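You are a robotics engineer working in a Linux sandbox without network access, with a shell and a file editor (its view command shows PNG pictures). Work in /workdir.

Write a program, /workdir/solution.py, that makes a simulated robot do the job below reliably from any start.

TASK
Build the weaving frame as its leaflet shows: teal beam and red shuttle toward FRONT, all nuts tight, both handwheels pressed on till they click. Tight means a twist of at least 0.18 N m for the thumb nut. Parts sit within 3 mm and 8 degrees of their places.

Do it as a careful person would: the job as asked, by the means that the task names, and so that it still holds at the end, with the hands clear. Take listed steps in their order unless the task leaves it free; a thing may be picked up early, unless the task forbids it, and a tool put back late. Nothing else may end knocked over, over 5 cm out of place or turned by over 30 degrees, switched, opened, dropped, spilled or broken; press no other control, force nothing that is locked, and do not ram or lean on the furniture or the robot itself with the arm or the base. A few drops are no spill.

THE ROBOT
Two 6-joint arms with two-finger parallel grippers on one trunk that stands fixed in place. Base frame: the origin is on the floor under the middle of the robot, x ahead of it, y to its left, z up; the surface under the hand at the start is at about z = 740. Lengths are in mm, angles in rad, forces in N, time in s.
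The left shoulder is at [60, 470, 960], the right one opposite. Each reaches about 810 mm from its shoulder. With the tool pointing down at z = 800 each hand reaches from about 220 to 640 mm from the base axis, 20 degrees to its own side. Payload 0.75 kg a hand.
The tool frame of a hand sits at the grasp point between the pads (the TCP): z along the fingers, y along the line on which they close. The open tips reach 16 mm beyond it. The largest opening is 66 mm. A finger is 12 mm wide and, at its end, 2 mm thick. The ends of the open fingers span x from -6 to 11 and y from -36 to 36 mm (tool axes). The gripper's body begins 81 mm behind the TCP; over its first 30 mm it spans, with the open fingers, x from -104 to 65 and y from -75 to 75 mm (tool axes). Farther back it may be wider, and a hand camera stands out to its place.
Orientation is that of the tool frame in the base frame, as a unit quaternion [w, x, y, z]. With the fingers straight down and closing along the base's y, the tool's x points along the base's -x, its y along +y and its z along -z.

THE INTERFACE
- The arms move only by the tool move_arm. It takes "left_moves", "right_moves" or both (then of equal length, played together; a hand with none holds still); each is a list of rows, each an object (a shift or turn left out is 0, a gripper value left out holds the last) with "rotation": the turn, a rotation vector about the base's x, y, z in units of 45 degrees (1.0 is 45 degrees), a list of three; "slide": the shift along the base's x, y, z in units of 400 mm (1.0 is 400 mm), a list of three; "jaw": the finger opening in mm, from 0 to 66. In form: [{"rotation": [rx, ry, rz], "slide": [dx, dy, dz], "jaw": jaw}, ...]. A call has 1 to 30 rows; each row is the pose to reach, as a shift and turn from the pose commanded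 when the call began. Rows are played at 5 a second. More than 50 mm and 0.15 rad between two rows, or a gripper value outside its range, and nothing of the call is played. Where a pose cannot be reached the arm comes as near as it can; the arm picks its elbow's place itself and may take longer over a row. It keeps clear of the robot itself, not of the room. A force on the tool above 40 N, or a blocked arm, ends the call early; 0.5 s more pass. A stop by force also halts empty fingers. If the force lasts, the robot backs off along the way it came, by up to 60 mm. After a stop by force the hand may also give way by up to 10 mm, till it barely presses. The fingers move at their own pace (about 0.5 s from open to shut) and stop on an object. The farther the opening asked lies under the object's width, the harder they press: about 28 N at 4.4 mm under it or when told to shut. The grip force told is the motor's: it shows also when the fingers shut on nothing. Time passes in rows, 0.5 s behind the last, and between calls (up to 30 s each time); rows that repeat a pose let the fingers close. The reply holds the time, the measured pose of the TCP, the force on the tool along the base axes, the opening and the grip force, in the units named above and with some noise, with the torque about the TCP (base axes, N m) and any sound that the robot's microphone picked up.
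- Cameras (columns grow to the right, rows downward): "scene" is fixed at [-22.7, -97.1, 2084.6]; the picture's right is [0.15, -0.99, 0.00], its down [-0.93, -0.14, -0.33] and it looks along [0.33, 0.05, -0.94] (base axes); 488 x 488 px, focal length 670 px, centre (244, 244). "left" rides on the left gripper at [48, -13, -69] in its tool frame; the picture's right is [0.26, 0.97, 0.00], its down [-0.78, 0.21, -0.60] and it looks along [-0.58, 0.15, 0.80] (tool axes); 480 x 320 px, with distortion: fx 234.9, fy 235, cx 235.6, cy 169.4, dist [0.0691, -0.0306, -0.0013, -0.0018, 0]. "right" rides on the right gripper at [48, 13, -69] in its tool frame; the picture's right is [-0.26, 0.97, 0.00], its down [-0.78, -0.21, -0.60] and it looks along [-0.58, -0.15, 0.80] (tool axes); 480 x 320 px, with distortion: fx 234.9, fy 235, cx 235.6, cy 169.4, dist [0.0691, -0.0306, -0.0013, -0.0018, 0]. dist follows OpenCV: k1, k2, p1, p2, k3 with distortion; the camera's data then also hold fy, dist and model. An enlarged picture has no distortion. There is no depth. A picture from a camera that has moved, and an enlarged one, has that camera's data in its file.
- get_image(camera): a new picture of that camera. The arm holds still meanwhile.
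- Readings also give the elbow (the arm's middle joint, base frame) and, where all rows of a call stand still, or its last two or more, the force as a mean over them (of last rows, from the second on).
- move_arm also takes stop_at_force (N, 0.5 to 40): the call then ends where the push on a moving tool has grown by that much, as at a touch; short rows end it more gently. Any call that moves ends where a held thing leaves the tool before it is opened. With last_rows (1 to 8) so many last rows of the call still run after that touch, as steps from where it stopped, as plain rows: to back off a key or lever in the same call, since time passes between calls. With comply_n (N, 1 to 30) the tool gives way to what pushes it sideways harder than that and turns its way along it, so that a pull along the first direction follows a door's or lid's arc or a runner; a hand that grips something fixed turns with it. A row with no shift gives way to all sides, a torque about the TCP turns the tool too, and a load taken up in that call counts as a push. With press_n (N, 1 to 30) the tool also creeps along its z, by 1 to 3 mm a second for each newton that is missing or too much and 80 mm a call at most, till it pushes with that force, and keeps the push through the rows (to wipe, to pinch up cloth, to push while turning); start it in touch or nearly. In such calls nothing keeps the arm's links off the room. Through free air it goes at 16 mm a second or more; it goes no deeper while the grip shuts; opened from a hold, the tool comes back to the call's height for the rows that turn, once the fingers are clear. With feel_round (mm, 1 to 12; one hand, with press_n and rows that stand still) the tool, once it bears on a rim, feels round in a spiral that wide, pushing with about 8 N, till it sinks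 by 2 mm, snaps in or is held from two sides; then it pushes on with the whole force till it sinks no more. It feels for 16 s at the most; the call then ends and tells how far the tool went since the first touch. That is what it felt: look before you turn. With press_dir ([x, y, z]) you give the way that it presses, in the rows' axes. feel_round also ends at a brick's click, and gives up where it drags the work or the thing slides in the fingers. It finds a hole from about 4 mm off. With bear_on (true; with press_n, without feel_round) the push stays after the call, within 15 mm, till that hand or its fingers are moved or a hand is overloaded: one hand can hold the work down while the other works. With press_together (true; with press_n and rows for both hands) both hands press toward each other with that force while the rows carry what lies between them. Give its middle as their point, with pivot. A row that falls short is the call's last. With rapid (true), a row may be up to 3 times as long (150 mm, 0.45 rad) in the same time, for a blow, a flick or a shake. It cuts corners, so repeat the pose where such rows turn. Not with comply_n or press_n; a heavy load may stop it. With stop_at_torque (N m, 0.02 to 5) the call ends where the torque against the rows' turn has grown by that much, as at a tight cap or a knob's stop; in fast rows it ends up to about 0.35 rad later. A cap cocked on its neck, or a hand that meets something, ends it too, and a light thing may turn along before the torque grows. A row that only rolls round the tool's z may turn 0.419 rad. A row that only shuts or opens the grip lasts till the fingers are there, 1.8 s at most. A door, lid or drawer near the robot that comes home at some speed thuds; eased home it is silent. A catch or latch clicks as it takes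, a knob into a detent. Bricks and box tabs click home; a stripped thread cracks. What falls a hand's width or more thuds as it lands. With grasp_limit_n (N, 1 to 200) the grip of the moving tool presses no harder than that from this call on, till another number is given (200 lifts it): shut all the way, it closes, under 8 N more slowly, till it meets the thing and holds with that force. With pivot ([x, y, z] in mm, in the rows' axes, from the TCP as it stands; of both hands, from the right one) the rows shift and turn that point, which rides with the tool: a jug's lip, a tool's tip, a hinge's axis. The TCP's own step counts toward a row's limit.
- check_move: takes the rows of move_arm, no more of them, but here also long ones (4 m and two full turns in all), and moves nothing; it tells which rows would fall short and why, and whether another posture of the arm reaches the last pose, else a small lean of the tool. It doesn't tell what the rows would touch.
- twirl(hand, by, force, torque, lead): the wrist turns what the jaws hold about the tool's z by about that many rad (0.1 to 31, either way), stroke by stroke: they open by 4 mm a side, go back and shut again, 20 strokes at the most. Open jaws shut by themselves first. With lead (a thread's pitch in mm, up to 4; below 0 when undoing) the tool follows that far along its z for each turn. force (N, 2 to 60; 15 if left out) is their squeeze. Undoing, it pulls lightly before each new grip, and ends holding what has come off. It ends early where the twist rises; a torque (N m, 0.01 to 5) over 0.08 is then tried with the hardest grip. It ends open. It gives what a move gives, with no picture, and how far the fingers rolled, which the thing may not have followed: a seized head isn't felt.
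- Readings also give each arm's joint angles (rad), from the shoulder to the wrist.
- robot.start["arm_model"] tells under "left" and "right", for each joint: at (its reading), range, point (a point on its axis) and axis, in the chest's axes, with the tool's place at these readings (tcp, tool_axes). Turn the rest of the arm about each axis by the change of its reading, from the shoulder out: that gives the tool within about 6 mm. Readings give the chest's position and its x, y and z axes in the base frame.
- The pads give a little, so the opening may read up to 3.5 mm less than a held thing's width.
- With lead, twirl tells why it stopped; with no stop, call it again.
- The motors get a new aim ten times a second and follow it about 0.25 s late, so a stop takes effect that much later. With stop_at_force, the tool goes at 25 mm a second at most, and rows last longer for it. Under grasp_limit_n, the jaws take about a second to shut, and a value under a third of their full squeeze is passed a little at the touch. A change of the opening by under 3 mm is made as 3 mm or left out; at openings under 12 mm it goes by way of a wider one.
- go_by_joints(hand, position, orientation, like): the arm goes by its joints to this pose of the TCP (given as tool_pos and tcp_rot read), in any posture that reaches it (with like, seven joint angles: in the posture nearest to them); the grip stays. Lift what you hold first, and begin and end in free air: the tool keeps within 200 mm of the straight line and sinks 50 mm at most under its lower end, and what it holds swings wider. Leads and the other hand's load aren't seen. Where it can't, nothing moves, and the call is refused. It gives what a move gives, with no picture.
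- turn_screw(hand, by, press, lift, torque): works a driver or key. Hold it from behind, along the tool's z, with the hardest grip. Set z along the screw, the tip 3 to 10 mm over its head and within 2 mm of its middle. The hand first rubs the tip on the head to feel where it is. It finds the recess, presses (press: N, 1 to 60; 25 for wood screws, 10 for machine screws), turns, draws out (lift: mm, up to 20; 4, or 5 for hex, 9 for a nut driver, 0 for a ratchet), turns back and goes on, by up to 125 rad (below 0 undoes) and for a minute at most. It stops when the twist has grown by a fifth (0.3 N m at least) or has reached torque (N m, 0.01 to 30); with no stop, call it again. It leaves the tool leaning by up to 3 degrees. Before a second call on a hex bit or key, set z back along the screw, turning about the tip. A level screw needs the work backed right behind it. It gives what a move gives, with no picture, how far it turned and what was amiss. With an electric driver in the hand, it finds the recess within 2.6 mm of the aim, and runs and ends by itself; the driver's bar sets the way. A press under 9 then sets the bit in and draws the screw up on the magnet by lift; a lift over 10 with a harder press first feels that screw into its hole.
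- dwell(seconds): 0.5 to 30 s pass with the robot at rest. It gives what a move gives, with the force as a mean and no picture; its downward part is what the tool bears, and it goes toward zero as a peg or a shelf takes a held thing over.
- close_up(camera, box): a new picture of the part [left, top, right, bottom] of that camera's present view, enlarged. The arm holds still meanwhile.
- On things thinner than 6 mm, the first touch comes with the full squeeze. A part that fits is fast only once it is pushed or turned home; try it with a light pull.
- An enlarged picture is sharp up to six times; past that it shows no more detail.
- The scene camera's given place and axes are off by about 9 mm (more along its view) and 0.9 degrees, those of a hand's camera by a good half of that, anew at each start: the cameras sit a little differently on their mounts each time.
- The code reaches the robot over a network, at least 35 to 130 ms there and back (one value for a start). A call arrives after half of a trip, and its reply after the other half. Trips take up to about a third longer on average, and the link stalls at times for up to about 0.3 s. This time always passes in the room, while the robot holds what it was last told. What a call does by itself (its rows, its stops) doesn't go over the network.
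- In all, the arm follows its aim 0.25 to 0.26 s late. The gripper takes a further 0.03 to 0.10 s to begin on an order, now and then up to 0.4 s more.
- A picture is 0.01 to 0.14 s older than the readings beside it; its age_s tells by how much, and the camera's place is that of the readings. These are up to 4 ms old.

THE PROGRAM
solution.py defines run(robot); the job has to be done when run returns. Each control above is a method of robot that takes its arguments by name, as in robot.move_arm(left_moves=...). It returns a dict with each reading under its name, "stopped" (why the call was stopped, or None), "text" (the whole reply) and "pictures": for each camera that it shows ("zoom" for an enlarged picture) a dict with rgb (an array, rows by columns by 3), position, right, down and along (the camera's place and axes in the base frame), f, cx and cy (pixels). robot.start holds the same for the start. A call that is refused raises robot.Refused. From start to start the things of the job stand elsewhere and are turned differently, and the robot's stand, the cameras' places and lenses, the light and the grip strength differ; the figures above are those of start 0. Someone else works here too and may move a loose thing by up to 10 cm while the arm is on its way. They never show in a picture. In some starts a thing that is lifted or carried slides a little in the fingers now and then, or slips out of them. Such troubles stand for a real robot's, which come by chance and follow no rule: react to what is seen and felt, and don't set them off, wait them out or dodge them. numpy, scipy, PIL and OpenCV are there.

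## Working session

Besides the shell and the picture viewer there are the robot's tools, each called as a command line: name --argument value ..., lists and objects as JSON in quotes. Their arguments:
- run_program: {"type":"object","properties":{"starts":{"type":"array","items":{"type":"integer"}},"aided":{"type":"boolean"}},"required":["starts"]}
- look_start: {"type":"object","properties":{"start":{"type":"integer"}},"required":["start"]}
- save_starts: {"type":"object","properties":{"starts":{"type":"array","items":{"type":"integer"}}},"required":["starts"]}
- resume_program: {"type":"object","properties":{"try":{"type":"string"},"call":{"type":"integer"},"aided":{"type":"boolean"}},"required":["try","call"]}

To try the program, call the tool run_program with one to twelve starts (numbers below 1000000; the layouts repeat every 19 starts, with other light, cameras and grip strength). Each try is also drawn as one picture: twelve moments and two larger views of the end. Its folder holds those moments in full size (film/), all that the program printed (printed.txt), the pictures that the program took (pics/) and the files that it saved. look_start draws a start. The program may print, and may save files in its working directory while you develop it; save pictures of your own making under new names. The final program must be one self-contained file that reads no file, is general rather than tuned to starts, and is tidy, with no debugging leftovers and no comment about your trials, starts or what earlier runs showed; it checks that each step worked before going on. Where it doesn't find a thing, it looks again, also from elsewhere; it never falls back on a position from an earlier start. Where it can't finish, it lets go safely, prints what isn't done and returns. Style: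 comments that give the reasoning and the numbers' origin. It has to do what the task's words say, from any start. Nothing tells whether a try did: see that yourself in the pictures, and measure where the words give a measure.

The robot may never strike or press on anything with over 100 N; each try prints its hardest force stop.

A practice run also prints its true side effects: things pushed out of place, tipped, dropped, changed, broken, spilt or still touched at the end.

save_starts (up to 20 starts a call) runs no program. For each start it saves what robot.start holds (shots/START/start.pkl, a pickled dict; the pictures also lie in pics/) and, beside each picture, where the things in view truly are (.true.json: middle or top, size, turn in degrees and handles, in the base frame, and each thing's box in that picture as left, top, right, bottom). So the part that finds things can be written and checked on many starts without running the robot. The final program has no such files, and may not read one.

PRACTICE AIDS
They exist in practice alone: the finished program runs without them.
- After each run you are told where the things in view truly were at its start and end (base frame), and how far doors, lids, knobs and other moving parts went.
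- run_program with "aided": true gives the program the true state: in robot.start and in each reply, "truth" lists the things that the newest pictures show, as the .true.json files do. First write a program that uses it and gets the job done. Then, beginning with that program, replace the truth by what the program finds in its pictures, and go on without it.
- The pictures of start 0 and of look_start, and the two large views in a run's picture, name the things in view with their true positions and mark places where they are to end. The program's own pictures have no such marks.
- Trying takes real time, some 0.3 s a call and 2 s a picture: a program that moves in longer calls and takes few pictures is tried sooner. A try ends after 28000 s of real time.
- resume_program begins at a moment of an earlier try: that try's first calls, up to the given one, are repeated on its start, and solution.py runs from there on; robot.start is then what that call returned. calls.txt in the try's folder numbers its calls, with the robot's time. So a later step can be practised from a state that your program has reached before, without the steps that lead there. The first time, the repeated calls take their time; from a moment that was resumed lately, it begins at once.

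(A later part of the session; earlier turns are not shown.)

```bash
cd /workdir && cat src/i_bench.py src/j_grasps.py
```

```text
# ======================================================================================
# The bench: what is known of the room, getting about in it, and looking at things.
# ======================================================================================

DOWN = spin(EY, np.pi)  # the tool pointing down, its camera on the robot's side
REST = np.array([0.7, -0.62, 2.2, 0.0, 1.56, 0.7])  # folded beside the mat, hand high
MAT_OVER_FLOOR = 749.0  # the table's 740 and the mat's 9; the calibration refines it


class Bench:
    def __init__(self, robot):
        self.robot = robot
        mat = find_mat(robot.start["pictures"]["scene"], MAT_OVER_FLOOR)
        self.arms = [Arm(robot, name, inverse(mat)) for name in ("left", "right")]
        self.arms[0].other, self.arms[1].other = self.arms[::-1]
        self.fixtures = [Thing(name, SHAPES[name], pose()) for name in ("mat", "table")]
        self.parts = [Thing(name, SHAPES[name]) for name, kind in KINDS.items()
                      for _ in range(kind[0])]
        self.base = self.parts[0]

    @property
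    def things(self):
        return self.fixtures + [part for part in self.parts if part.T is not None]

    def heights(self, without=(), more=()):
        placed = [(t.shape, t.T) for t in self.things
                  if t.holder is None and t not in without and t.name != "table"]
        if any(part.T is None for part in self.parts):  # then keep over the tallest of them
            placed.append((Shape([box(both(260), both(430), (0, 95), "wood")]), pose()))
        return Heights(self.arms[0].model.stand(), placed + list(more))

    def route(self, arm, goal, heights):
        """Joint knots to the goal that keep clear, by way of raised poses if need be."""
        points = arm.outline()

        def raised(q, lift):
            T = arm.model.tool(q)
            inward = unit((arm.model.stand() @ links(arm.side, q)[0] - T)[:3, 3] * (1, 1, 0))
            poses = np.array([pose(EZ * lift + inward * pull) @ T for pull in (0, 20, 50, 90)])
            able = np.flatnonzero(arm.reaches(poses) > 0)
            return [arm.model.joints(poses[able[0]])] if lift and len(able) else []

        def along(knots):
            knots = [arm.q] + knots
            return arm.model.tool(np.concatenate([
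                np.linspace(a, b, 2 + int(np.abs(b - a).max() / 0.015))
                for a, b in zip(knots, knots[1:])]))

        lifts = sorted(itertools.product((0, 25, 50, 90, 140), repeat=2), key=sum)
        for margin in (12.0, 6.0):
            for first, last in lifts:
                knots = raised(arm.q, first) + raised(goal, last) + [goal]
                poses = along(knots)
                # The ends may be tighter than the way between them.
                ends = np.minimum(*[np.linalg.norm(gap(poses, T)[:, :3], axis=1)
                                    for T in (poses[0], poses[-1])]) < 2 * margin
                if (heights.clear(poses[~ends], points, margin).all()
                        and heights.clear(poses[ends][1:], points, 0.8).all()):
                    return knots
        return None

    def surroundings(self, arm, without=()):
        """The heights of all that an arm has to keep clear of, the other hand included."""
        hand = [(thing.shape, T) for thing, T in arm.other.riders(arm.other.tool)]
        return self.heights(without, hand + [(BODY, arm.other.tool)])

    def travel(self, arm, goal, jaw=None):
        """Takes an arm to these joint readings through free air."""
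        knots = self.route(arm, goal, self.surroundings(arm))
        if knots is None:
            raise Trouble(f"no free way for the {arm.name} arm")
        arm.bias = pose()
        reply = arm.follow(arm.paced(knots, 36 if arm.load is None else 26), jaw)
        if reply["stopped"] or np.abs(arm.q - goal).max() > 0.08:
            log('travel', reply["text"][:300], arm.q - goal)  #DEV
            raise Trouble(f"the {arm.name} arm was held up on its way")

    def rest(self, arm):
        if np.abs(arm.q - REST).max() > 0.1:
            self.travel(arm, REST)

    def viewpoints(self, arm, target, distance, heading=None, lean=(0, 0)):
        """Joint readings that show a point ahead of the fingers, best first."""
        mount = arm.model.mount()
        spot = carry(mount, unit(np.array([0, -0.36, 1])) * distance)  # clear of the fingers
        out = unit((target - carry(arm.model.stand(), SHOULDER * (1, arm.side, 1))) * (1, 1, 0))
        choices = np.array(list(itertools.product(
            range(-180, 180, 15), range(-30, 61, 10), range(-30, 31, 15)))) * DEG
        tilts = Rotation.from_rotvec(choices[:, 1:2] * np.cross(out, EZ) + choices[:, 2:] * out)
        poses = hinge(2, choices[:, 0]) @ DOWN
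        poses[:, :3, :3] = tilts.as_matrix() @ poses[:, :3, :3]
        poses[:, :3, 3] = target - poses[:, :3, :3] @ spot
        q = arm.model.joints(poses)
        steepness = -unit(target - (poses @ mount)[:, :3, 3])[:, 2]
        cost = np.linalg.norm(choices[:, 1:] - np.array(lean) * DEG, axis=1) + 3 * (1 - steepness)
        cost += (0.15 * np.abs(q - arm.q).max(1) if heading is None
                 else 0.7 * np.abs(wrap(choices[:, 0] - heading * DEG)))
        good = np.flatnonzero((arm.reaches(poses) > 0.02) & (steepness > 0.45))
        good = good[np.argsort(cost[good])[:120]]
        return q[good[self.heights().clear(poses[good], arm.outline(), 12.0)]]

    def view_of(self, arm, target, distance, heading=None, lean=(0, 0)):
        """Goes and looks at a point. Returns None if this arm cannot get it in view."""
        for farther in (1.0, 1.25, 1.6):
            goals = self.viewpoints(arm, np.array(target, float), distance * farther, heading, lean)
            if len(goals):
                self.rest(arm.other)
                self.travel(arm, goals[0], WIDEST if arm.load is None else None)
                return arm.look()
        return None

    def calibrate(self, arm):
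        """Finds the camera's seat and the arm's errors. Returns views of its half of the mat."""
        side = arm.side
        self.rest(arm.other)
        # The first view takes in a corner of the mat, which tells the bold squares apart.
        self.travel(arm, self.viewpoints(arm, np.array([-120, side * 290.0, 0]), 290, 0)[0])
        shots = []
        for opening in (22.0, 42.0, WIDEST):
            arm.grip(opening)
            shots.append((arm.shoot(), arm.opening))
        arm.model.first_mount, agrees = find_mount(side, shots)
        log('mount', arm.name, gap(nominal_mount(side), arm.model.first_mount) * [1, 1, 1, 1e3, 1e3, 1e3], agrees)  #DEV
        if not arm.look(shots[-1][0]).placed:
            for distance, heading in ((220, 0), (200, 30), (240, -30), (170, 0)):
                view = self.view_of(arm, (-125, side * 305, 0), distance, side * heading)
                if view is not None and view.placed:
                    break
            else:
                raise Trouble(f"the {arm.name} hand's camera does not make out the mat's grid")
        # Headings and leans differ, so that each joint's error shows.
        views = [self.view_of(arm, (x, side * y, 0), 250, side * heading, (ahead, side * aside))
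                 for x, y, heading, ahead, aside in (
                     (-110, 200, 0, 0, 0), (-70, 320, 60, -10, 15), (70, 320, 15, 0, -15),
                     (90, 200, -30, 10, 0), (0, 200, -75, 20, 15), (-120, 50, -30, 10, -15),
                     (60, 30, 0, 20, 0))]
        return [view for view in views if view is not None]

    def unfold(self):
        """From wherever they start, both arms go outward, level or rising, to their rests."""
        paths = [arm.paced(arm.straight(arm.model.tool(REST)), 36) for arm in self.arms]
        count = max(len(path) for path in paths)
        rows = {arm.name + "_moves": arm.rows(arm.aims(np.r_[path, [REST] * count][:count])[0], WIDEST)
                for arm, path in zip(self.arms, paths)}
        self.arms[0].note(self.robot.move_arm(**rows))

    def nearest_arms(self, point):
        """The arms that have empty hands, the nearer one first."""
        shoulders = {arm: carry(arm.model.stand(), SHOULDER * (1, arm.side, 1)) for arm in self.arms}
        return sorted((arm for arm in self.arms if arm.load is None),
                      key=lambda arm: np.linalg.norm(shoulders[arm] - point))

    def look_at(self, point, distance, heading=None):
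        for arm in self.nearest_arms(point):
            view = self.view_of(arm, point, distance, heading)
            if view is not None:
                return view
        return None

    def find_all(self, views, near=None):
        """Finds the parts whose places are unknown. While some stay missing, it goes and
        looks where the views show least, first round the place where they last were."""
        spots = np.array(list(itertools.product(range(-180, 181, 30), range(-360, 421, 30), [0.0])))
        wanted = np.ones(len(spots))
        if near is not None:
            wanted += 8 * (np.linalg.norm((spots - near)[:, :2], axis=1) < 130)
        close = np.linalg.norm(spots[:, None] - spots, axis=2) < 75
        views, counted = list(views), 0
        for round_ in range(16):
            for name in KINDS:
                missing = [part for part in self.parts if part.name == name and part.T is None]
                if missing and views:
                    for part in search(missing, views, self.things, self.arms[0].model.stand()):
                        log('found', name, part.merit, part.middle.round(1), part.T[:3, 2], round(yaw_of(part.T) / DEG))  #DEV
            missing = [part.name for part in self.parts if part.T is None]
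            if not missing:
                return
            for view in views[counted:]:
                depth, pixels = view.depth(spots), view.project(spots)
                met = cast(view.stage(self.things), view.T[:3, 3], view.rays(pixels))[0]
                wanted[view.holds(pixels, 15) & (met > depth - 25) & (depth < 380)] *= 0.3
            counted = len(views)
            spot = np.argmax(close @ wanted)
            wanted[close[spot]] *= 0.5
            view = self.look_at(spots[spot], 230, (0, 50, -50)[round_ % 3])
            views += [view] * (view is not None)
        raise Trouble("not to be found: " + ", ".join(missing))

    def survey(self):
        self.unfold()
        self.find_all([view for arm in self.arms for view in self.calibrate(arm)])

# ======================================================================================
# The ways to hold each part, and which of them an arm can use at a given place.
# ======================================================================================

PINCH = np.array([3.4, 0.0, 13.0])  # between the fingertips, 3 mm short of their ends
HOVER = 45.0  # so far off a grasp, the fingers are clear of the part
ALL_ROUND = range(-165, 181, 15)
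ASLANT = (-55, -45, -30, -15, 0, 15, 30, 45, 55)
# How far each finger opens beyond the part, the margin that it then keeps from other things,
# and the cost of that. Costs count in about a half of what it takes to move a part once.
PLAYS = [(9.0, 3.5, 0.0), (6.0, 2.0, 0.3), (4.0, 2.0, 0.6), (3.0, 0.8, 1.2)]


def grasps_at(point, closing, width, leans, deeper=0.0, cost=0.0):
    """Tool poses that pinch a part at a point, leaning about the closing line by so many
    degrees, with the camera on either side. Round parts are taken deeper in the fingers."""
    for lean, flip in itertools.product(leans, (1, -1)):
        pointing = turn(closing * lean * DEG) @ (EY if closing[2] else -EZ)
        axes = np.c_[np.cross(flip * closing, pointing), flip * closing, pointing]
        yield pose(point - axes @ (PINCH - EZ * deeper), axes), width, cost


class Grasps:
    def __init__(self, name, axis, folds, *families):
        """The part looks the same after each of so many turns about the axis: its twins."""
        self.twins = np.array([spin(axis, 2 * np.pi * k / folds) for k in range(folds)])
        # The gripper's body must keep off the part itself, too.
        kept = [grasp for grasp in itertools.chain(*families) if all(
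            (carry(grasp[0], BODY_SKIN) @ s.normals.T - s.offsets).max(1).min() > 6
            for s in SHAPES[name].solids)]
        self.poses, self.widths, self.costs = (np.array(column) for column in zip(*kept))


def beam_grasps(name):
    return Grasps(name, EY, 36, *[grasps_at((0, y, 0), EX, 29, ASLANT[1:-1], 5, abs(y) / 60)
                                  for y in (-25, 0, 25)])


def slat_grasps(name, z, width):
    return Grasps(name, EZ, 2, *[grasps_at((0, y, z), EX, width, ASLANT, 0, abs(y) / 80)
                                 for y in (-40, -20, 0, 20, 40)])


# For turning, a nut has to sit on the axis of the wrist's last joint, or nearly.
NUT_TWIRL = [(shift(1, 0, 21.5) @ DOWN, 25.5, 0.0)]
# A side is held by one of the posts between its slots.
POSTS = [(-46.5, 0.5), (-15.5, 0.0), (15.5, 0.0), (46.5, 0.5)]
GRASPS = {
    "side": Grasps("side", EZ, 2, *[grasps_at((x, 0, 33), EY, 20, ASLANT, 0, cost)
                                    for x, cost in POSTS]),
    "teal beam": beam_grasps("teal beam"),
    "cream beam": beam_grasps("cream beam"),
    # Held by its ends, a cap can be rolled upright.
    "cap": Grasps("cap", EZ, 1, grasps_at((14, 0, 6.5), EY, 20, ALL_ROUND),
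                  grasps_at((15, 0, 6.5), EX, 56, ALL_ROUND, 0, 0.4),
                  grasps_at((8, 0, 6), EZ, 12, ALL_ROUND, 0, 0.4)),
    "nut": Grasps("nut", EZ, 12, grasps_at((0, 0, 9), EY, 25.5, ALL_ROUND, 2.5), NUT_TWIRL),
    "wheel": Grasps("wheel", EY, 24, grasps_at((0, -1, -2), EX, 39.8, range(-90, 91, 15))),
    "heddle": slat_grasps("heddle", 71, 8),
    "shed stick": slat_grasps("shed stick", 21, 6),
    "shuttle": slat_grasps("shuttle", 21, 6),
}


def backed_off(tools, distance):
    """Tool poses moved off their grasps, as steeply upward as the fingers' faces allow."""
    closing, moved = tools[..., :3, 1], tools.copy()
    moved[..., :3, 3] += distance * unit(EZ - closing * closing[..., 2:])
    return moved


def strain(arm, tools):
    """The cost of these tool poses for the arm, regardless of what stands about. It grows
    with the tool's lean, the camera's, and toward the limits of the joints."""
    spare = np.minimum(arm.reaches(tools), arm.reaches(backed_off(tools, HOVER)))
    steep = -tools[:, 2, 2]
    sight = -tools[:, 2, :3] @ unit(PINCH - arm.model.mount()[:3, 3])
    cost = 1.5 * (1 - steep) + 1.2 * (1 - sight) + 0.8 * np.clip(1 - spare / 0.25, 0, 1) ** 2
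    return np.where(spare > 0.01, cost, np.inf)


def squeeze(tools, width, heights):
    """The cost of fitting the hand in at these poses, and the opening to come in with."""
    cost, opening = np.full(len(tools), np.inf), np.zeros(len(tools))
    left = np.flatnonzero(heights.clear(tools, BODY_SKIN, 6.0))
    for play, margin, price in PLAYS:
        wide = min(width + 2 * play, WIDEST)
        fits = heights.clear(tools[left], finger_points(wide), margin)
        cost[left[fits]], opening[left[fits]] = price, wide
        left = left[~fits]
    return cost, opening


def holds(arm, name, stances, heights, wanted=True):
    """The cost of holding a part at each stance, by each grasp, as each of its twins.
    Without an arm, only the hand is considered."""
    grasps = GRASPS[name]
    tools = np.array(stances)[:, None, None] @ (grasps.twins @ grasps.poses[:, None])
    # The tool leans by 57 degrees at the most, and its closing line by 33.
    able = (tools[..., 2, 2] < -0.55) & (np.abs(tools[..., 2, 1]) < 0.55)
    able &= np.asarray(wanted)[..., None]
    cost = np.where(able, grasps.costs[:, None], np.inf)
    if arm is not None and able.any():
        cost[able] += strain(arm, tools[able])
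    for width in set(grasps.widths):
        some = np.isfinite(cost) & (grasps.widths == width)[:, None]
        cost[some] += squeeze(tools[some], width, heights)[0]
    return cost


# ======================================================================================
# The leaflet's steps, and planning how a part gets to its seat.
# ======================================================================================

AXLE_Z = BOARD + SLOTS[2][2] + 6  # a beam's stubs, 12 mm thick, lie on the floors of their slots
SIDE_TOP = BOARD + SIDE_HEIGHT
WHEEL_Y = -89.0
CORNERS = list(itertools.product(both(STUD_X), both(STUD_Y)))
STEPS = [
    [("side", shift(0, y, BOARD)) for y in both(STUD_Y)],
    [("teal beam", shift(-BEAM_X, 0, AXLE_Z)), ("cream beam", shift(BEAM_X, 0, AXLE_Z))],
    [("cap", flat(x, y, SIDE_TOP, np.pi * (x > 0))) for x, y in CORNERS],
    [("nut", shift(x, y, SIDE_TOP + CAP_HEIGHT)) for x, y in CORNERS],
    [("wheel", shift(x, WHEEL_Y, AXLE_Z)) for x in both(BEAM_X)],
    [("heddle", shift(z=BOARD + SLOTS[0][2]))],
    [("shuttle", shift(-STICK_X, 0, BOARD + SLOTS[1][2])),
     ("shed stick", shift(STICK_X, 0, BOARD + SLOTS[1][2]))],
]
# The heddle leaves a finger little room, so the sticks are let go this far above their seats.
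# A nut slips on its stud's tip by some 2.5 mm before the thread takes.
LET_GO = {"shuttle": 7.0, "shed stick": 7.0, "nut": 6.5}
# How a part can be set down on the mat for a while, and at what cost.
PARKING = {
    "side": [(UPRIGHT, 0)],
    "cap": [(UPRIGHT, 0), (ON_SIDE, 0.3), (ON_OTHER_SIDE, 0.3)],
    "nut": [(UPRIGHT, 0), (ON_SIDE, 2)],
    "wheel": [(ON_SIDE, 0.5), (ON_OTHER_SIDE, 0.5)],
}
MOVE_COST = 2.0


class Seat:
    def __init__(self, step, name, T):
        self.step, self.name, self.T = step, name, T
        self.part = None
        self.done = False  # a nut has to be tight as well, and a wheel to have clicked

    @property
    def last_held(self):
        """The part's pose when the hand lets go, in the base's frame."""
        return shift(z=LET_GO.get(self.name, 0)) @ self.T

    @property
    def grasps(self):
        """Which grasps will do: a nut is turned about the tool's own axis, and a wheel is
        pushed from behind."""
        poses = GRASPS[self.name].poses
        if self.name == "nut":
            return np.arange(len(poses)) == len(poses) - 1
        return (poses[:, 1, 2] > 0.2) | (self.name != "wheel")


class Move:
    """One arm takes a part by a grasp and sets it down at a goal: a seat or a parking place."""

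    def __init__(self, cost, arm, part, number, twin, goal, seat):
        self.cost, self.arm, self.part, self.goal, self.seat = cost, arm, part, goal, seat
        grasps, self.number = GRASPS[part.name], number
        self.grasp, self.width = grasps.poses[number], grasps.widths[number]
        self.twin = grasps.twins[twin]


def parking_places(name, heights, base, rng, count):
    """Random free places on the mat and on the base's board, and what it costs to use each."""
    places, costs = [], []
    for (rest, cost), (ground, half, share) in itertools.product(PARKING.get(name, ()), (
            (pose(), MAT_HALF, 1.0), (base @ shift(z=BOARD), np.array([45, 45]), 0.3))):
        rest = rest @ pose(-SHAPES[name].middle)
        rest[2, 3] -= carry(rest, SHAPES[name].corners)[:, 2].min()
        poses = hinge(2, rng.uniform(-np.pi, np.pi, 12 * count))
        poses[:, :2, 3] = rng.uniform(-1, 1, (len(poses), 2)) * half
        poses = ground @ poses @ rest
        spots = SKINS[name] @ poses[:, :3, :3].swapaxes(1, 2) + poses[:, None, :3, 3]
        free = heights.under(spots, 12.0) < ground[2, 3] + 7.5
        free &= (np.abs(spots[..., :2]) < MAT_HALF - 8).all(2)
        chosen = poses[free.all(1)][:int(share * count / (1 + 2 * cost))]
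        places += list(chosen)
        costs += [cost] * len(chosen)
    return places, np.array(costs)


def plan_move(bench, part, seats, places=(), prices=()):
    """The first move on the cheapest way of a part to one of the seats, by way of these
    parking places if that helps. With no seats, the way ends at a parking place."""
    heights, name = bench.heights([part]), part.name
    stances = [bench.base.T @ seat.last_held for seat in seats] + list(places)
    numbers = np.arange(len(GRASPS[name].poses))
    taking, setting = [], []  # by arm, grasp and twin; by arm, stance and grasp
    for arm in bench.arms:
        cost = holds(arm, name, [part.world], heights, arm.load is None and part.holder is None)[0]
        if part.holder is arm:
            cost[part.grasp] = 0
        taking.append(cost + [[bench.grudges[part, arm, number]] for number in numbers])
        # A relay may go on by any grasp; otherwise only those count that can be had now.
        wanted = np.array([seat.grasps for seat in seats] + [numbers >= 0] * len(places))
        if not (len(seats) and len(places)):
            wanted &= np.isfinite(cost).any(1)
        setting.append(holds(arm, name, stances, heights, wanted).min(2))
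    taking, setting = np.array(taking), np.array(setting)
    for k, seat in enumerate(seats):
        setting[:, k] += [[bench.hindrance(arm, seat)] for arm in bench.arms]
    prices = np.r_[np.zeros(len(seats)), prices]
    to_go = np.where(np.arange(len(stances)) < (len(seats) or len(stances)), 0, np.inf)
    for _ in range(3):
        onward = (setting + (to_go + prices)[:, None]).min(1) + MOVE_COST
        to_go = np.minimum(to_go, (setting + onward[:, None]).min((0, 2)))
    arriving = setting + (to_go + prices)[:, None] + MOVE_COST
    total = taking + arriving.min(1)[..., None]
    a, number, twin = np.unravel_index(total.argmin(), total.shape)
    k = arriving[a, :, number].argmin()
    return Move(total.min(), bench.arms[a], part, number, twin, stances[k],
                seats[k] if k < len(seats) else None)
```

```bash
cd /workdir && cat src/k_handling.py src/l_fastening.py
```

```text
# ======================================================================================
# Taking parts, setting them down and putting them in.
# ======================================================================================

SURE = 0.75  # the agreement from which a fit needs no second thoughts
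BEARING = 7.0  # N upward; in free air the reading stays within 4 N
# The heights over its seat at which a part can catch on the frame: on the studs' tips, on
# the sides' tops with its shoulders, and on the rims of its slots.
CATCHES = {"side": (66,), "teal beam": (27, 20), "cream beam": (27, 20), "cap": (21, 6),
           "nut": (9,), "heddle": (36, 29), "shuttle": (20, 12), "shed stick": (20, 12)}


def apart(shape, A, B):
    """How far any corner of a shape's box moves from one pose to the other."""
    corners = list(itertools.product(*zip(shape.low, shape.high)))
    return np.linalg.norm(carry(A, corners) - carry(B, corners), axis=1).max()


def twin_like(name, T, like):
    """Of the poses that are the same as T for that part, the one nearest to another."""
    twins = GRASPS[name].twins if name in GRASPS else [pose()]
    if len(twins) > 2:  # round
        axis = unit(turn_of(twins[1]))
        return T @ spin(axis, turn_of(inverse(T) @ like) @ axis)
    return min(T @ twins, key=lambda twin: size_of(gap(twin, like))[1])


class Handling(Bench):
    def __init__(self, robot):
        super().__init__(robot)
        self.seats = [Seat(step, *seat) for step, seats in enumerate(STEPS) for seat in seats]
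        self.rng = np.random.default_rng(0)
        self.grudges = collections.Counter()  # added costs of the grasps that have failed

    @property
    def frame(self):
        return [self.base] + [seat.part for seat in self.seats if seat.part is not None]

    @property
    def loose(self):
        return [part for part in self.parts[1:] if part.seat is None]

    def measure(self, group, view, spread, tries=12, stray=2.0):
        """Fits a group of things in a view; if they show poorly, then also from other poses
        that stray so many times as far as the spread. Returns whether they showed."""
        start = [thing.world for thing in group]
        best, poses = 0, start
        for k in range(tries + 1):
            wide = spread * stray ** 2 if k else spread
            off = self.rng.multivariate_normal(np.zeros(6), wide) * min(k, 0.5 + k / 8)
            motion = nudge(start[0], off) @ inverse(start[0])
            found, _, merit = fit(group, [view], self.things, wide, (6.0, 3.0, 1.5),
                                  [motion @ T for T in start])
            if merit > best + 0.04 * (k > 0):
                best, poses = merit, found
            if best > SURE:
                break
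        log('  measure', group[0].name, len(group), 'tries', k, best, gap(start[0], poses[0]) * [1, 1, 1, 1e3, 1e3, 1e3])  #DEV
        if best > ENOUGH:
            poses[0] = twin_like(group[0].name, poses[0], start[0]) if len(group) == 1 else poses[0]
            for thing, T in zip(group, poses):
                thing.T = T if thing.holder is None else inverse(thing.holder.tool) @ T
        return best > ENOUGH

    def measure_load(self, arm, view):
        """A held part may slide between the fingers and swing about their closing line."""
        axes = arm.tool[:3, :3]
        lever = arm.load.world[:3, 3] - carry(arm.tool, PINCH)
        slopes = np.block([[axes, np.cross(axes.T, lever).T], [np.zeros((3, 3)), axes]])
        spread = slopes @ np.diag(np.array([1.5, 0.5, 1.5, 1.5 * DEG, 3 * DEG, DEG]) ** 2) @ slopes.T
        if not self.measure([arm.load], view, spread):
            raise Trouble(f"the {arm.load.name} does not show in the hand", arm.load)

    def measure_frame(self, view):
        return self.measure(self.frame, view, doubt_of(0.7, 0.15, 0.04, 0.3), 0)

    def find_frame(self, arm):
        """Steps back for a view of the whole frame."""
        for heading in (None, 45, -45):
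            view = self.view_of(arm, self.base.middle, 240, heading)
            if view is not None and self.measure(self.frame, view, doubt_of(2, 0.15, 0.04, 1), 40, 4):
                return
        raise Trouble("the frame is not where it was", self.base)

    def reach_for(self, arm, thing, grasp):
        """Brings the open fingers down round a thing that was just measured."""
        goal = thing.T @ grasp
        arm.line(backed_off(goal, 25), backed_off(goal, 9), pace=14)
        for off in (5, 1, 0, 0):
            if off or size_of(gap(arm.tool, goal) * (1, 1, 1, 0, 0, 0))[0] > 1.2:
                arm.steer(backed_off(goal, off), PINCH)
        miss = (inverse(goal) @ arm.tool @ pose(PINCH))[:3, 3] - PINCH
        log('  reached', miss)  #DEV
        if np.linalg.norm(miss) > 3.5:
            raise Trouble(f"the fingers did not get round the {thing.name}", thing)

    def take(self, move):
        arm, part = move.arm, move.part
        self.rest(arm.other)
        part.T = planned = part.T @ move.twin
        opening = squeeze((part.T @ move.grasp)[None], move.width, self.heights([part]))[1][0]
        self.travel(arm, arm.model.joints(backed_off(part.T @ move.grasp, HOVER)), opening)
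        if not self.measure([part], arm.look(), doubt_of(2, 1, 3, 3)):
            raise Trouble(f"the {part.name} is not where it was", part)
        if apart(part.shape, planned, part.T) > 6:
            raise Trouble(f"the {part.name} lies otherwise than planned for")
        self.reach_for(arm, part, move.grasp)
        lying = inverse(arm.tool) @ part.T @ move.grasp @ pose(PINCH)
        arm.grip(0)
        log('  gripped', arm.opening, move.width)  #DEV
        if abs(arm.opening + 1 - move.width) > 4:
            raise Trouble(f"the fingers shut to {arm.opening} mm on the {part.name}", part)
        # The fingers bring the part into their middle and square to their faces.
        held = nudge(pose(PINCH), gap(pose(PINCH), lying) * (1, 0, 1, 0, 1, 0))
        part.T, part.holder, arm.load = held @ inverse(move.grasp @ pose(PINCH)), arm, part
        part.grasp = move.number
        arm.line(shift(z=35) @ arm.tool, pace=12)
        self.measure_load(arm, arm.look())

    def release(self, arm, opening):
        part = arm.load
        if part is not None:
            part.T, part.holder, arm.load = part.world, None, None
        arm.grip(opening)

    def let_go(self, arm, opening):
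        self.release(arm, opening)
        arm.line(backed_off(arm.tool, 12), backed_off(arm.tool, HOVER), pace=12)

    def best_twin(self, arm, goal, width):
        """The twin of a goal that suits the load as it lies in the hand, and the opening with
        which to let go there."""
        part = arm.load
        goals = goal @ GRASPS[part.name].twins
        tools = goals @ inverse(part.T)
        cost, openings = squeeze(tools, width, self.heights())
        cost += strain(arm, tools) + 0.1 * np.abs(arm.model.joints(tools) - arm.q).max(1)
        if part.name == "nut":  # the first stroke has to be long enough to start the thread
            cost -= 0.3 * arm.side * arm.model.joints(tools)[:, 5]
        if not np.isfinite(cost.min()):
            raise Trouble(f"as it lies in the hand, the {part.name} cannot be set down as planned")
        return goals[cost.argmin()], openings[cost.argmin()]

    def lower(self, arm, goal, point, end, stride=2.5):
        """Steers the load down till a point of it is at that height over its goal, or till it
        bears on something. Returns the height at which it stays."""
        at, target = carry(arm.load.T, point), carry(goal, point)
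        off = carry(arm.tool, at) - target
        owed = 0.0  # how far the arm has fallen behind; friction alone accounts for up to 8 mm
        for _ in range(60):
            if off[2] < end + 0.5 or owed > 11 or arm.force[2] > BEARING:
                break
            step = min(stride / max(np.linalg.norm(off[:2]), 1), off[2] - end + 0.7)
            arm.steer(shift(z=off[2] - step) @ goal @ inverse(arm.load.T), at)
            before, off = off, carry(arm.tool, at) - target
            owed = max(owed + 0.8 * step - (before - off)[2], 0)
        log('  lowered', off[2], 'of', end, 'owed', owed, gap(arm.load.world, goal) * [1, 1, 1, 1e3, 1e3, 1e3], arm.force)  #DEV
        return off[2]

    def park(self, move):
        arm, part = move.arm, move.part
        goal, opening = self.best_twin(arm, move.goal, move.width)
        self.travel(arm, arm.model.joints(shift(z=30) @ goal @ inverse(part.T)))
        self.measure_load(arm, arm.look())
        goal = twin_like(part.name, goal, part.world)
        arm.line(shift(z=4) @ goal @ inverse(part.T), pace=12)
        self.lower(arm, goal, part.shape.middle, 0.5)
        self.let_go(arm, opening)
        part.T = lay(part.name, part.T, self.heights([part]))
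        if not self.measure([part], arm.look(), doubt_of(2, 1, 4, 4)):
            raise Trouble(f"the {part.name} is not where it was set down", part)

    def insert(self, move):
        """Lowers the load into its seat, peck by peck if it catches. Returns the opening with
        which to let go."""
        arm, part, seat = move.arm, move.part, move.seat
        catches, floor = CATCHES[part.name], LET_GO.get(part.name, 0)
        goal, opening = self.best_twin(arm, self.base.T @ seat.last_held, move.width)
        place = shift(z=-floor) @ inverse(self.base.T) @ goal
        over = shift(z=catches[0] + 20) @ place @ inverse(part.T)
        self.travel(arm, arm.model.joints(self.base.T @ over))
        for peck in range(10):
            view = arm.look()
            self.measure_load(arm, view)
            # The hand and its load may hide nearly all of the frame.
            if not self.measure_frame(view) and peck == 0:
                self.find_frame(arm)
                self.travel(arm, arm.model.joints(self.base.T @ over))
                self.measure_load(arm, arm.look())
            goal = twin_like(part.name, self.base.T @ place, part.world)
            height = part.world[2, 3] - goal[2, 3]
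            tilted = apart(part.shape, part.world, shift(z=height) @ goal) > 3
            log('  peck', peck, 'height', height, tilted, gap(part.world, goal) * [1, 1, 1, 1e3, 1e3, 1e3])  #DEV
            if height < floor + 1.5 and not tilted:
                break
            goal = nudge(goal, self.rng.normal(0, 0.15 * min(peck, 5), 6) * (1, 1, 0, 0, 0, 0.008))
            tool = goal @ inverse(part.T)
            if peck == 0 or tilted:
                arm.line(shift(z=max(height, catches[0] + 12)) @ tool, shift(z=catches[0] + 7) @ tool, pace=12)
            else:
                arm.steer(shift(z=height + 5) @ tool, part.T[:3, 3], rise=True)
            if self.lower(arm, goal, np.zeros(3), max(catches[-1] - 5, floor), 2.0) < catches[-1] - 3:
                if catches[-1] > floor + 15:
                    arm.line(shift(z=floor + 4) @ tool, pace=8)
                self.lower(arm, goal, np.zeros(3), floor)
        else:
            raise Trouble(f"the {part.name} does not go in")
        return opening

    def confirm(self, arm, part, seat):
        """Looks whether a part that was let go sits in its seat, from elsewhere if need be."""
        for heading in (None, 60, -60, 0):
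            view = arm.look() if heading is None else self.look_at(part.middle, 150, heading)
            if view is None:
                continue
            self.measure_frame(view)
            part.T = goal = twin_like(part.name, self.base.T @ seat.T, part.T)
            shows = self.measure([part], view, doubt_of(1, 1.5, 1.5, 1))
            log('  SEATED?', part.name, shows, apart(part.shape, part.T, goal), gap(goal, part.T) * [1, 1, 1, 1e3, 1e3, 1e3])  #DEV
            if shows and apart(part.shape, part.T, goal) < 2.5:
                part.T, part.seat, seat.part = goal, seat, part
                return
        raise Trouble(f"the {part.name} does not sit in its place", part)

# ======================================================================================
# Tightening the nuts and pressing the wheels on.
# ======================================================================================

STROKE = 2.7  # the last joint rolls so far to either side
PITCH = 1.0  # a nut was seen to sink 0.86 mm in a stroke of 5.4 rad
# The fingers slip over a nut's twelve flats at a twist that rises and falls between about
# 0.05 and 0.45 N m. The reading holds up to 0.07 of joint friction and 0.03 of noise, so at
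# this reading the nut has had well over its 0.18.
TIGHT = 0.32
# Where a hand can hold the frame down against a push on the rear wheel, in the base's frame,
# and at what cost; from the far side's top there is less leverage against tipping.
HOLD_DOWN = [((30, 15, BOARD), 0.0), ((30, 35, BOARD), 0.1), ((15.5, STUD_Y, SIDE_TOP), 0.5)]
LEANING = np.array([spin(EZ, azimuth * DEG) @ spin(EY, lean * DEG) @ spin(EZ, roll * DEG) @ DOWN
                    for lean in (0, 15, 30, 45, 55) for roll in range(0, 360, 30)
                    for azimuth in range(0, 360, 20 if lean else 360)])
SHUT_HAND = np.r_[BODY_SKIN, finger_points(0)]


def touches(arm, spots, way, within, heights):
    """The cheapest pose with the shut fingertips 8 mm short of one of these (point, cost)
    spots, pointing within so many degrees of the way to press. Returns cost and pose."""
    turns = LEANING[LEANING[:, :3, 2] @ way > np.cos(within * DEG)] @ pose(-PINCH - 3 * EZ)
    tools = np.concatenate([pose(point - 8 * way) @ turns for point, _ in spots])
    cost = strain(arm, tools) + np.repeat([price for _, price in spots], len(turns))
    able = np.isfinite(cost)
    cost[able] += np.where(heights.clear(tools[able], SHUT_HAND, 3.5)
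                           & heights.clear(tools[able], BODY_SKIN, 12.0), 0, np.inf)
    return cost.min(), tools[cost.argmin()]


def clicked(reply):
    return any(line.startswith("heard") and ("snap" in line or "click" in line)
               for line in reply["text"].splitlines())


class Fastening(Handling):
    def start_nut(self, arm, seat):
        """The first stroke, with the nut still in the hand."""
        nut = arm.load
        arm.roll(STROKE - arm.rolled, stop_at_torque=0.15)
        self.release(arm, 40)
        nut.seat, seat.part = seat, nut

    def tighten(self, seat):
        """Runs a nut down its stud, stroke by stroke, and tightens it."""
        nut, (grasp, _, _) = seat.part, NUT_TWIRL[0]
        tools = nut.T @ GRASPS["nut"].twins @ grasp
        arm = min(self.arms, key=lambda arm: np.linalg.norm(arm.tool[:3, 3] - tools[0, :3, 3])
                  + 1e3 * (arm.reaches(tools).max() < 0))
        if np.linalg.norm(arm.tool[:3, 3] - tools[0, :3, 3]) > 10:
            tool = tools[strain(arm, tools).argmin()]
            self.rest(arm.other)
            self.travel(arm, arm.model.joints(backed_off(tool, HOVER)), 40)
            self.measure_frame(arm.look())
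            self.reach_for(arm, nut, inverse(nut.T) @ tool)
        for _ in range(16):
            arm.roll(-STROKE - arm.rolled)
            height = self.nut_height(arm, seat)
            goal = twin_like("nut", self.base.T @ shift(z=height) @ seat.T,
                             arm.tool @ inverse(grasp)) @ grasp
            for _ in range(4):
                miss = carry(goal, PINCH) - carry(arm.tool, PINCH)
                if np.linalg.norm(miss * (1, 1, 0.5)) < 1:
                    break
                arm.steer(goal, PINCH, rise=miss[2] > 2)
            arm.grip(0)
            if abs(arm.opening - 25) > 3:
                raise Trouble(f"the fingers shut to {arm.opening} mm on the nut", nut)
            # A stroke is cut short once the nut bears on its cap; the rest is done slowly.
            tight = arm.roll(STROKE - arm.rolled, stop_at_torque=0.15)["stopped"] and self.wring(arm)
            log('  stroke', height, arm.rolled, tight, arm.torque[2])  #DEV
            arm.grip(40)
            nut.T = shift(z=-min(PITCH * STROKE / np.pi, max(height, 0))) @ nut.T
            if tight and self.nut_height(arm, seat) < 1.5:
                nut.T, seat.done = self.base.T @ seat.T, True
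                return self.let_go(arm, 40)
        raise Trouble("a nut does not come tight", nut)

    def nut_height(self, arm, seat):
        view = arm.look()
        self.measure_frame(view)
        if not self.measure([seat.part], view, doubt_of(1, 2, 0.3, 0.3), 4):
            raise Trouble("a nut is not on its stud", seat.part)
        return (inverse(self.base.T @ seat.T) @ seat.part.T)[2, 3]

    def wring(self, arm):
        """Turns on over two of the nut's flats at most. Returns whether it came tight."""
        for _ in range(28):
            if arm.rolled > 2.95:
                break
            arm.roll(0.04)
            if arm.torque[2] > TIGHT:
                return True
        return False

    def hold_spots(self, seat):
        return [(carry(self.base.T, np.array(point) * (np.sign(seat.T[0, 3]), 1, 1)), cost)
                for point, cost in HOLD_DOWN]

    def hindrance(self, arm, seat):
        """What a seat costs an arm beyond its own reach: for a wheel, the other hand's help."""
        if seat.name != "wheel":
            return 0.0
        return touches(arm.other, self.hold_spots(seat), -EZ, 35, self.heights())[0]

    def bring_tips(self, arm, spots, way, within):
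        cost, tool = touches(arm, spots, way, within, self.surroundings(arm))
        if not np.isfinite(cost):
            raise Trouble(f"the {arm.name} hand has no room to press")
        arm.grip(0)
        self.travel(arm, arm.model.joints(backed_off(tool, HOVER)))
        return tool

    def hold_down(self, arm, seat):
        """The frame slides at 9 N and a wheel takes up to 25, so one hand bears down on it."""
        tool = self.bring_tips(arm, self.hold_spots(seat), -EZ, 35)
        arm.line(tool, shift(z=-5) @ tool, pace=10)
        arm.press(unit(-EZ - 0.15 * self.base.T[:3, 1]), 25, bear_on=True)
        log('  holding', arm.force)  #DEV

    def lift_off(self, arm):
        """Ends a hand's bearing down. The robot has led its aim below the board meanwhile."""
        lifted = shift(z=HOVER + 15) @ arm.tool
        arm.line(shift(z=15) @ arm.tool, pace=8)
        arm.home_in(lifted, 6)

    def push_on(self, move):
        """Pushes the wheel that is in the hand on its stub."""
        arm, wheel, seat = move.arm, move.part, move.seat

        def tool_at(off):
            place = twin_like("wheel", self.base.T @ shift(y=-off) @ seat.T, goal)
            return place @ inverse(wheel.T)

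        # The stub meets the bore 12.5 mm short of the wheel's seat.
        goal, opening = self.best_twin(arm, self.base.T @ seat.T, move.width)
        self.travel(arm, arm.model.joints(tool_at(24)))
        self.hold_down(arm.other, seat)
        for _ in range(4):
            view = arm.look()
            self.measure_load(arm, view)
            self.measure_frame(view)
            arm.home_in(tool_at(17), 2, 3)
            for _ in range(5):
                off = (inverse(self.base.T @ seat.T) @ wheel.world)[:3, 3]
                if np.hypot(off[0], off[2]) < 0.8:
                    break
                arm.steer(tool_at(-off[1]), wheel.T[:3, 3], rise=True)
            seat.done = clicked(arm.press(self.base.T[:3, 1], 25, feel_round=3))
            view = arm.look()
            self.measure_frame(view)
            self.measure_load(arm, view)
            off = (inverse(self.base.T @ seat.T) @ wheel.world)[:3, 3]
            log('  pushed', seat.done, off, arm.force)  #DEV
            if seat.done or (off[1] > -8 and np.hypot(off[0], off[2]) < 3):
                break
            arm.home_in(tool_at(20), 4)
        else:
            raise Trouble("the wheel does not go on its stub")
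        self.let_go(arm, opening + 6)
        wheel.seat, seat.part = seat, wheel
        self.lift_off(arm.other)
        if seat.done:
            self.confirm(arm, wheel, seat)

    def push_home(self, seat):
        """A wheel that slid in the fingers before it clicked is pushed at its hub."""
        wheel, way = seat.part, self.base.T[:3, 1]
        hub = [(carry(wheel.T, (0, -8, 0)), 0.0)]
        arm = min(self.arms, key=lambda arm: touches(arm, hub, way, 64, self.heights())[0]
                  + self.hindrance(arm, seat))
        self.rest(arm.other)
        tool = self.bring_tips(arm, hub, way, 64)
        self.hold_down(arm.other, seat)
        before, view = wheel.T[:3, 3], arm.look()
        self.measure_frame(view)
        if not self.measure([wheel], view, doubt_of(2, 1, 3, 3)):
            raise Trouble("the wheel is not on its stub", wheel)
        tool = pose(wheel.T[:3, 3] - before) @ tool
        arm.line(tool, pace=10)
        for _ in range(3):
            arm.steer(tool, PINCH, rise=True)
        for _ in range(2):
            seat.done = seat.done or clicked(arm.press(way, 30))
        log('  poked', seat.done, arm.force)  #DEV
        # A wheel that stays at its seat under the hardest push has clicked unheard.
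        seat.done = seat.done or arm.force @ way < -22
        for _ in range(3):
            arm.home_in(pose(-6 * way) @ tool, 4)
        self.let_go(arm, 0)
        self.lift_off(arm.other)
        self.confirm(arm, wheel, seat)
```

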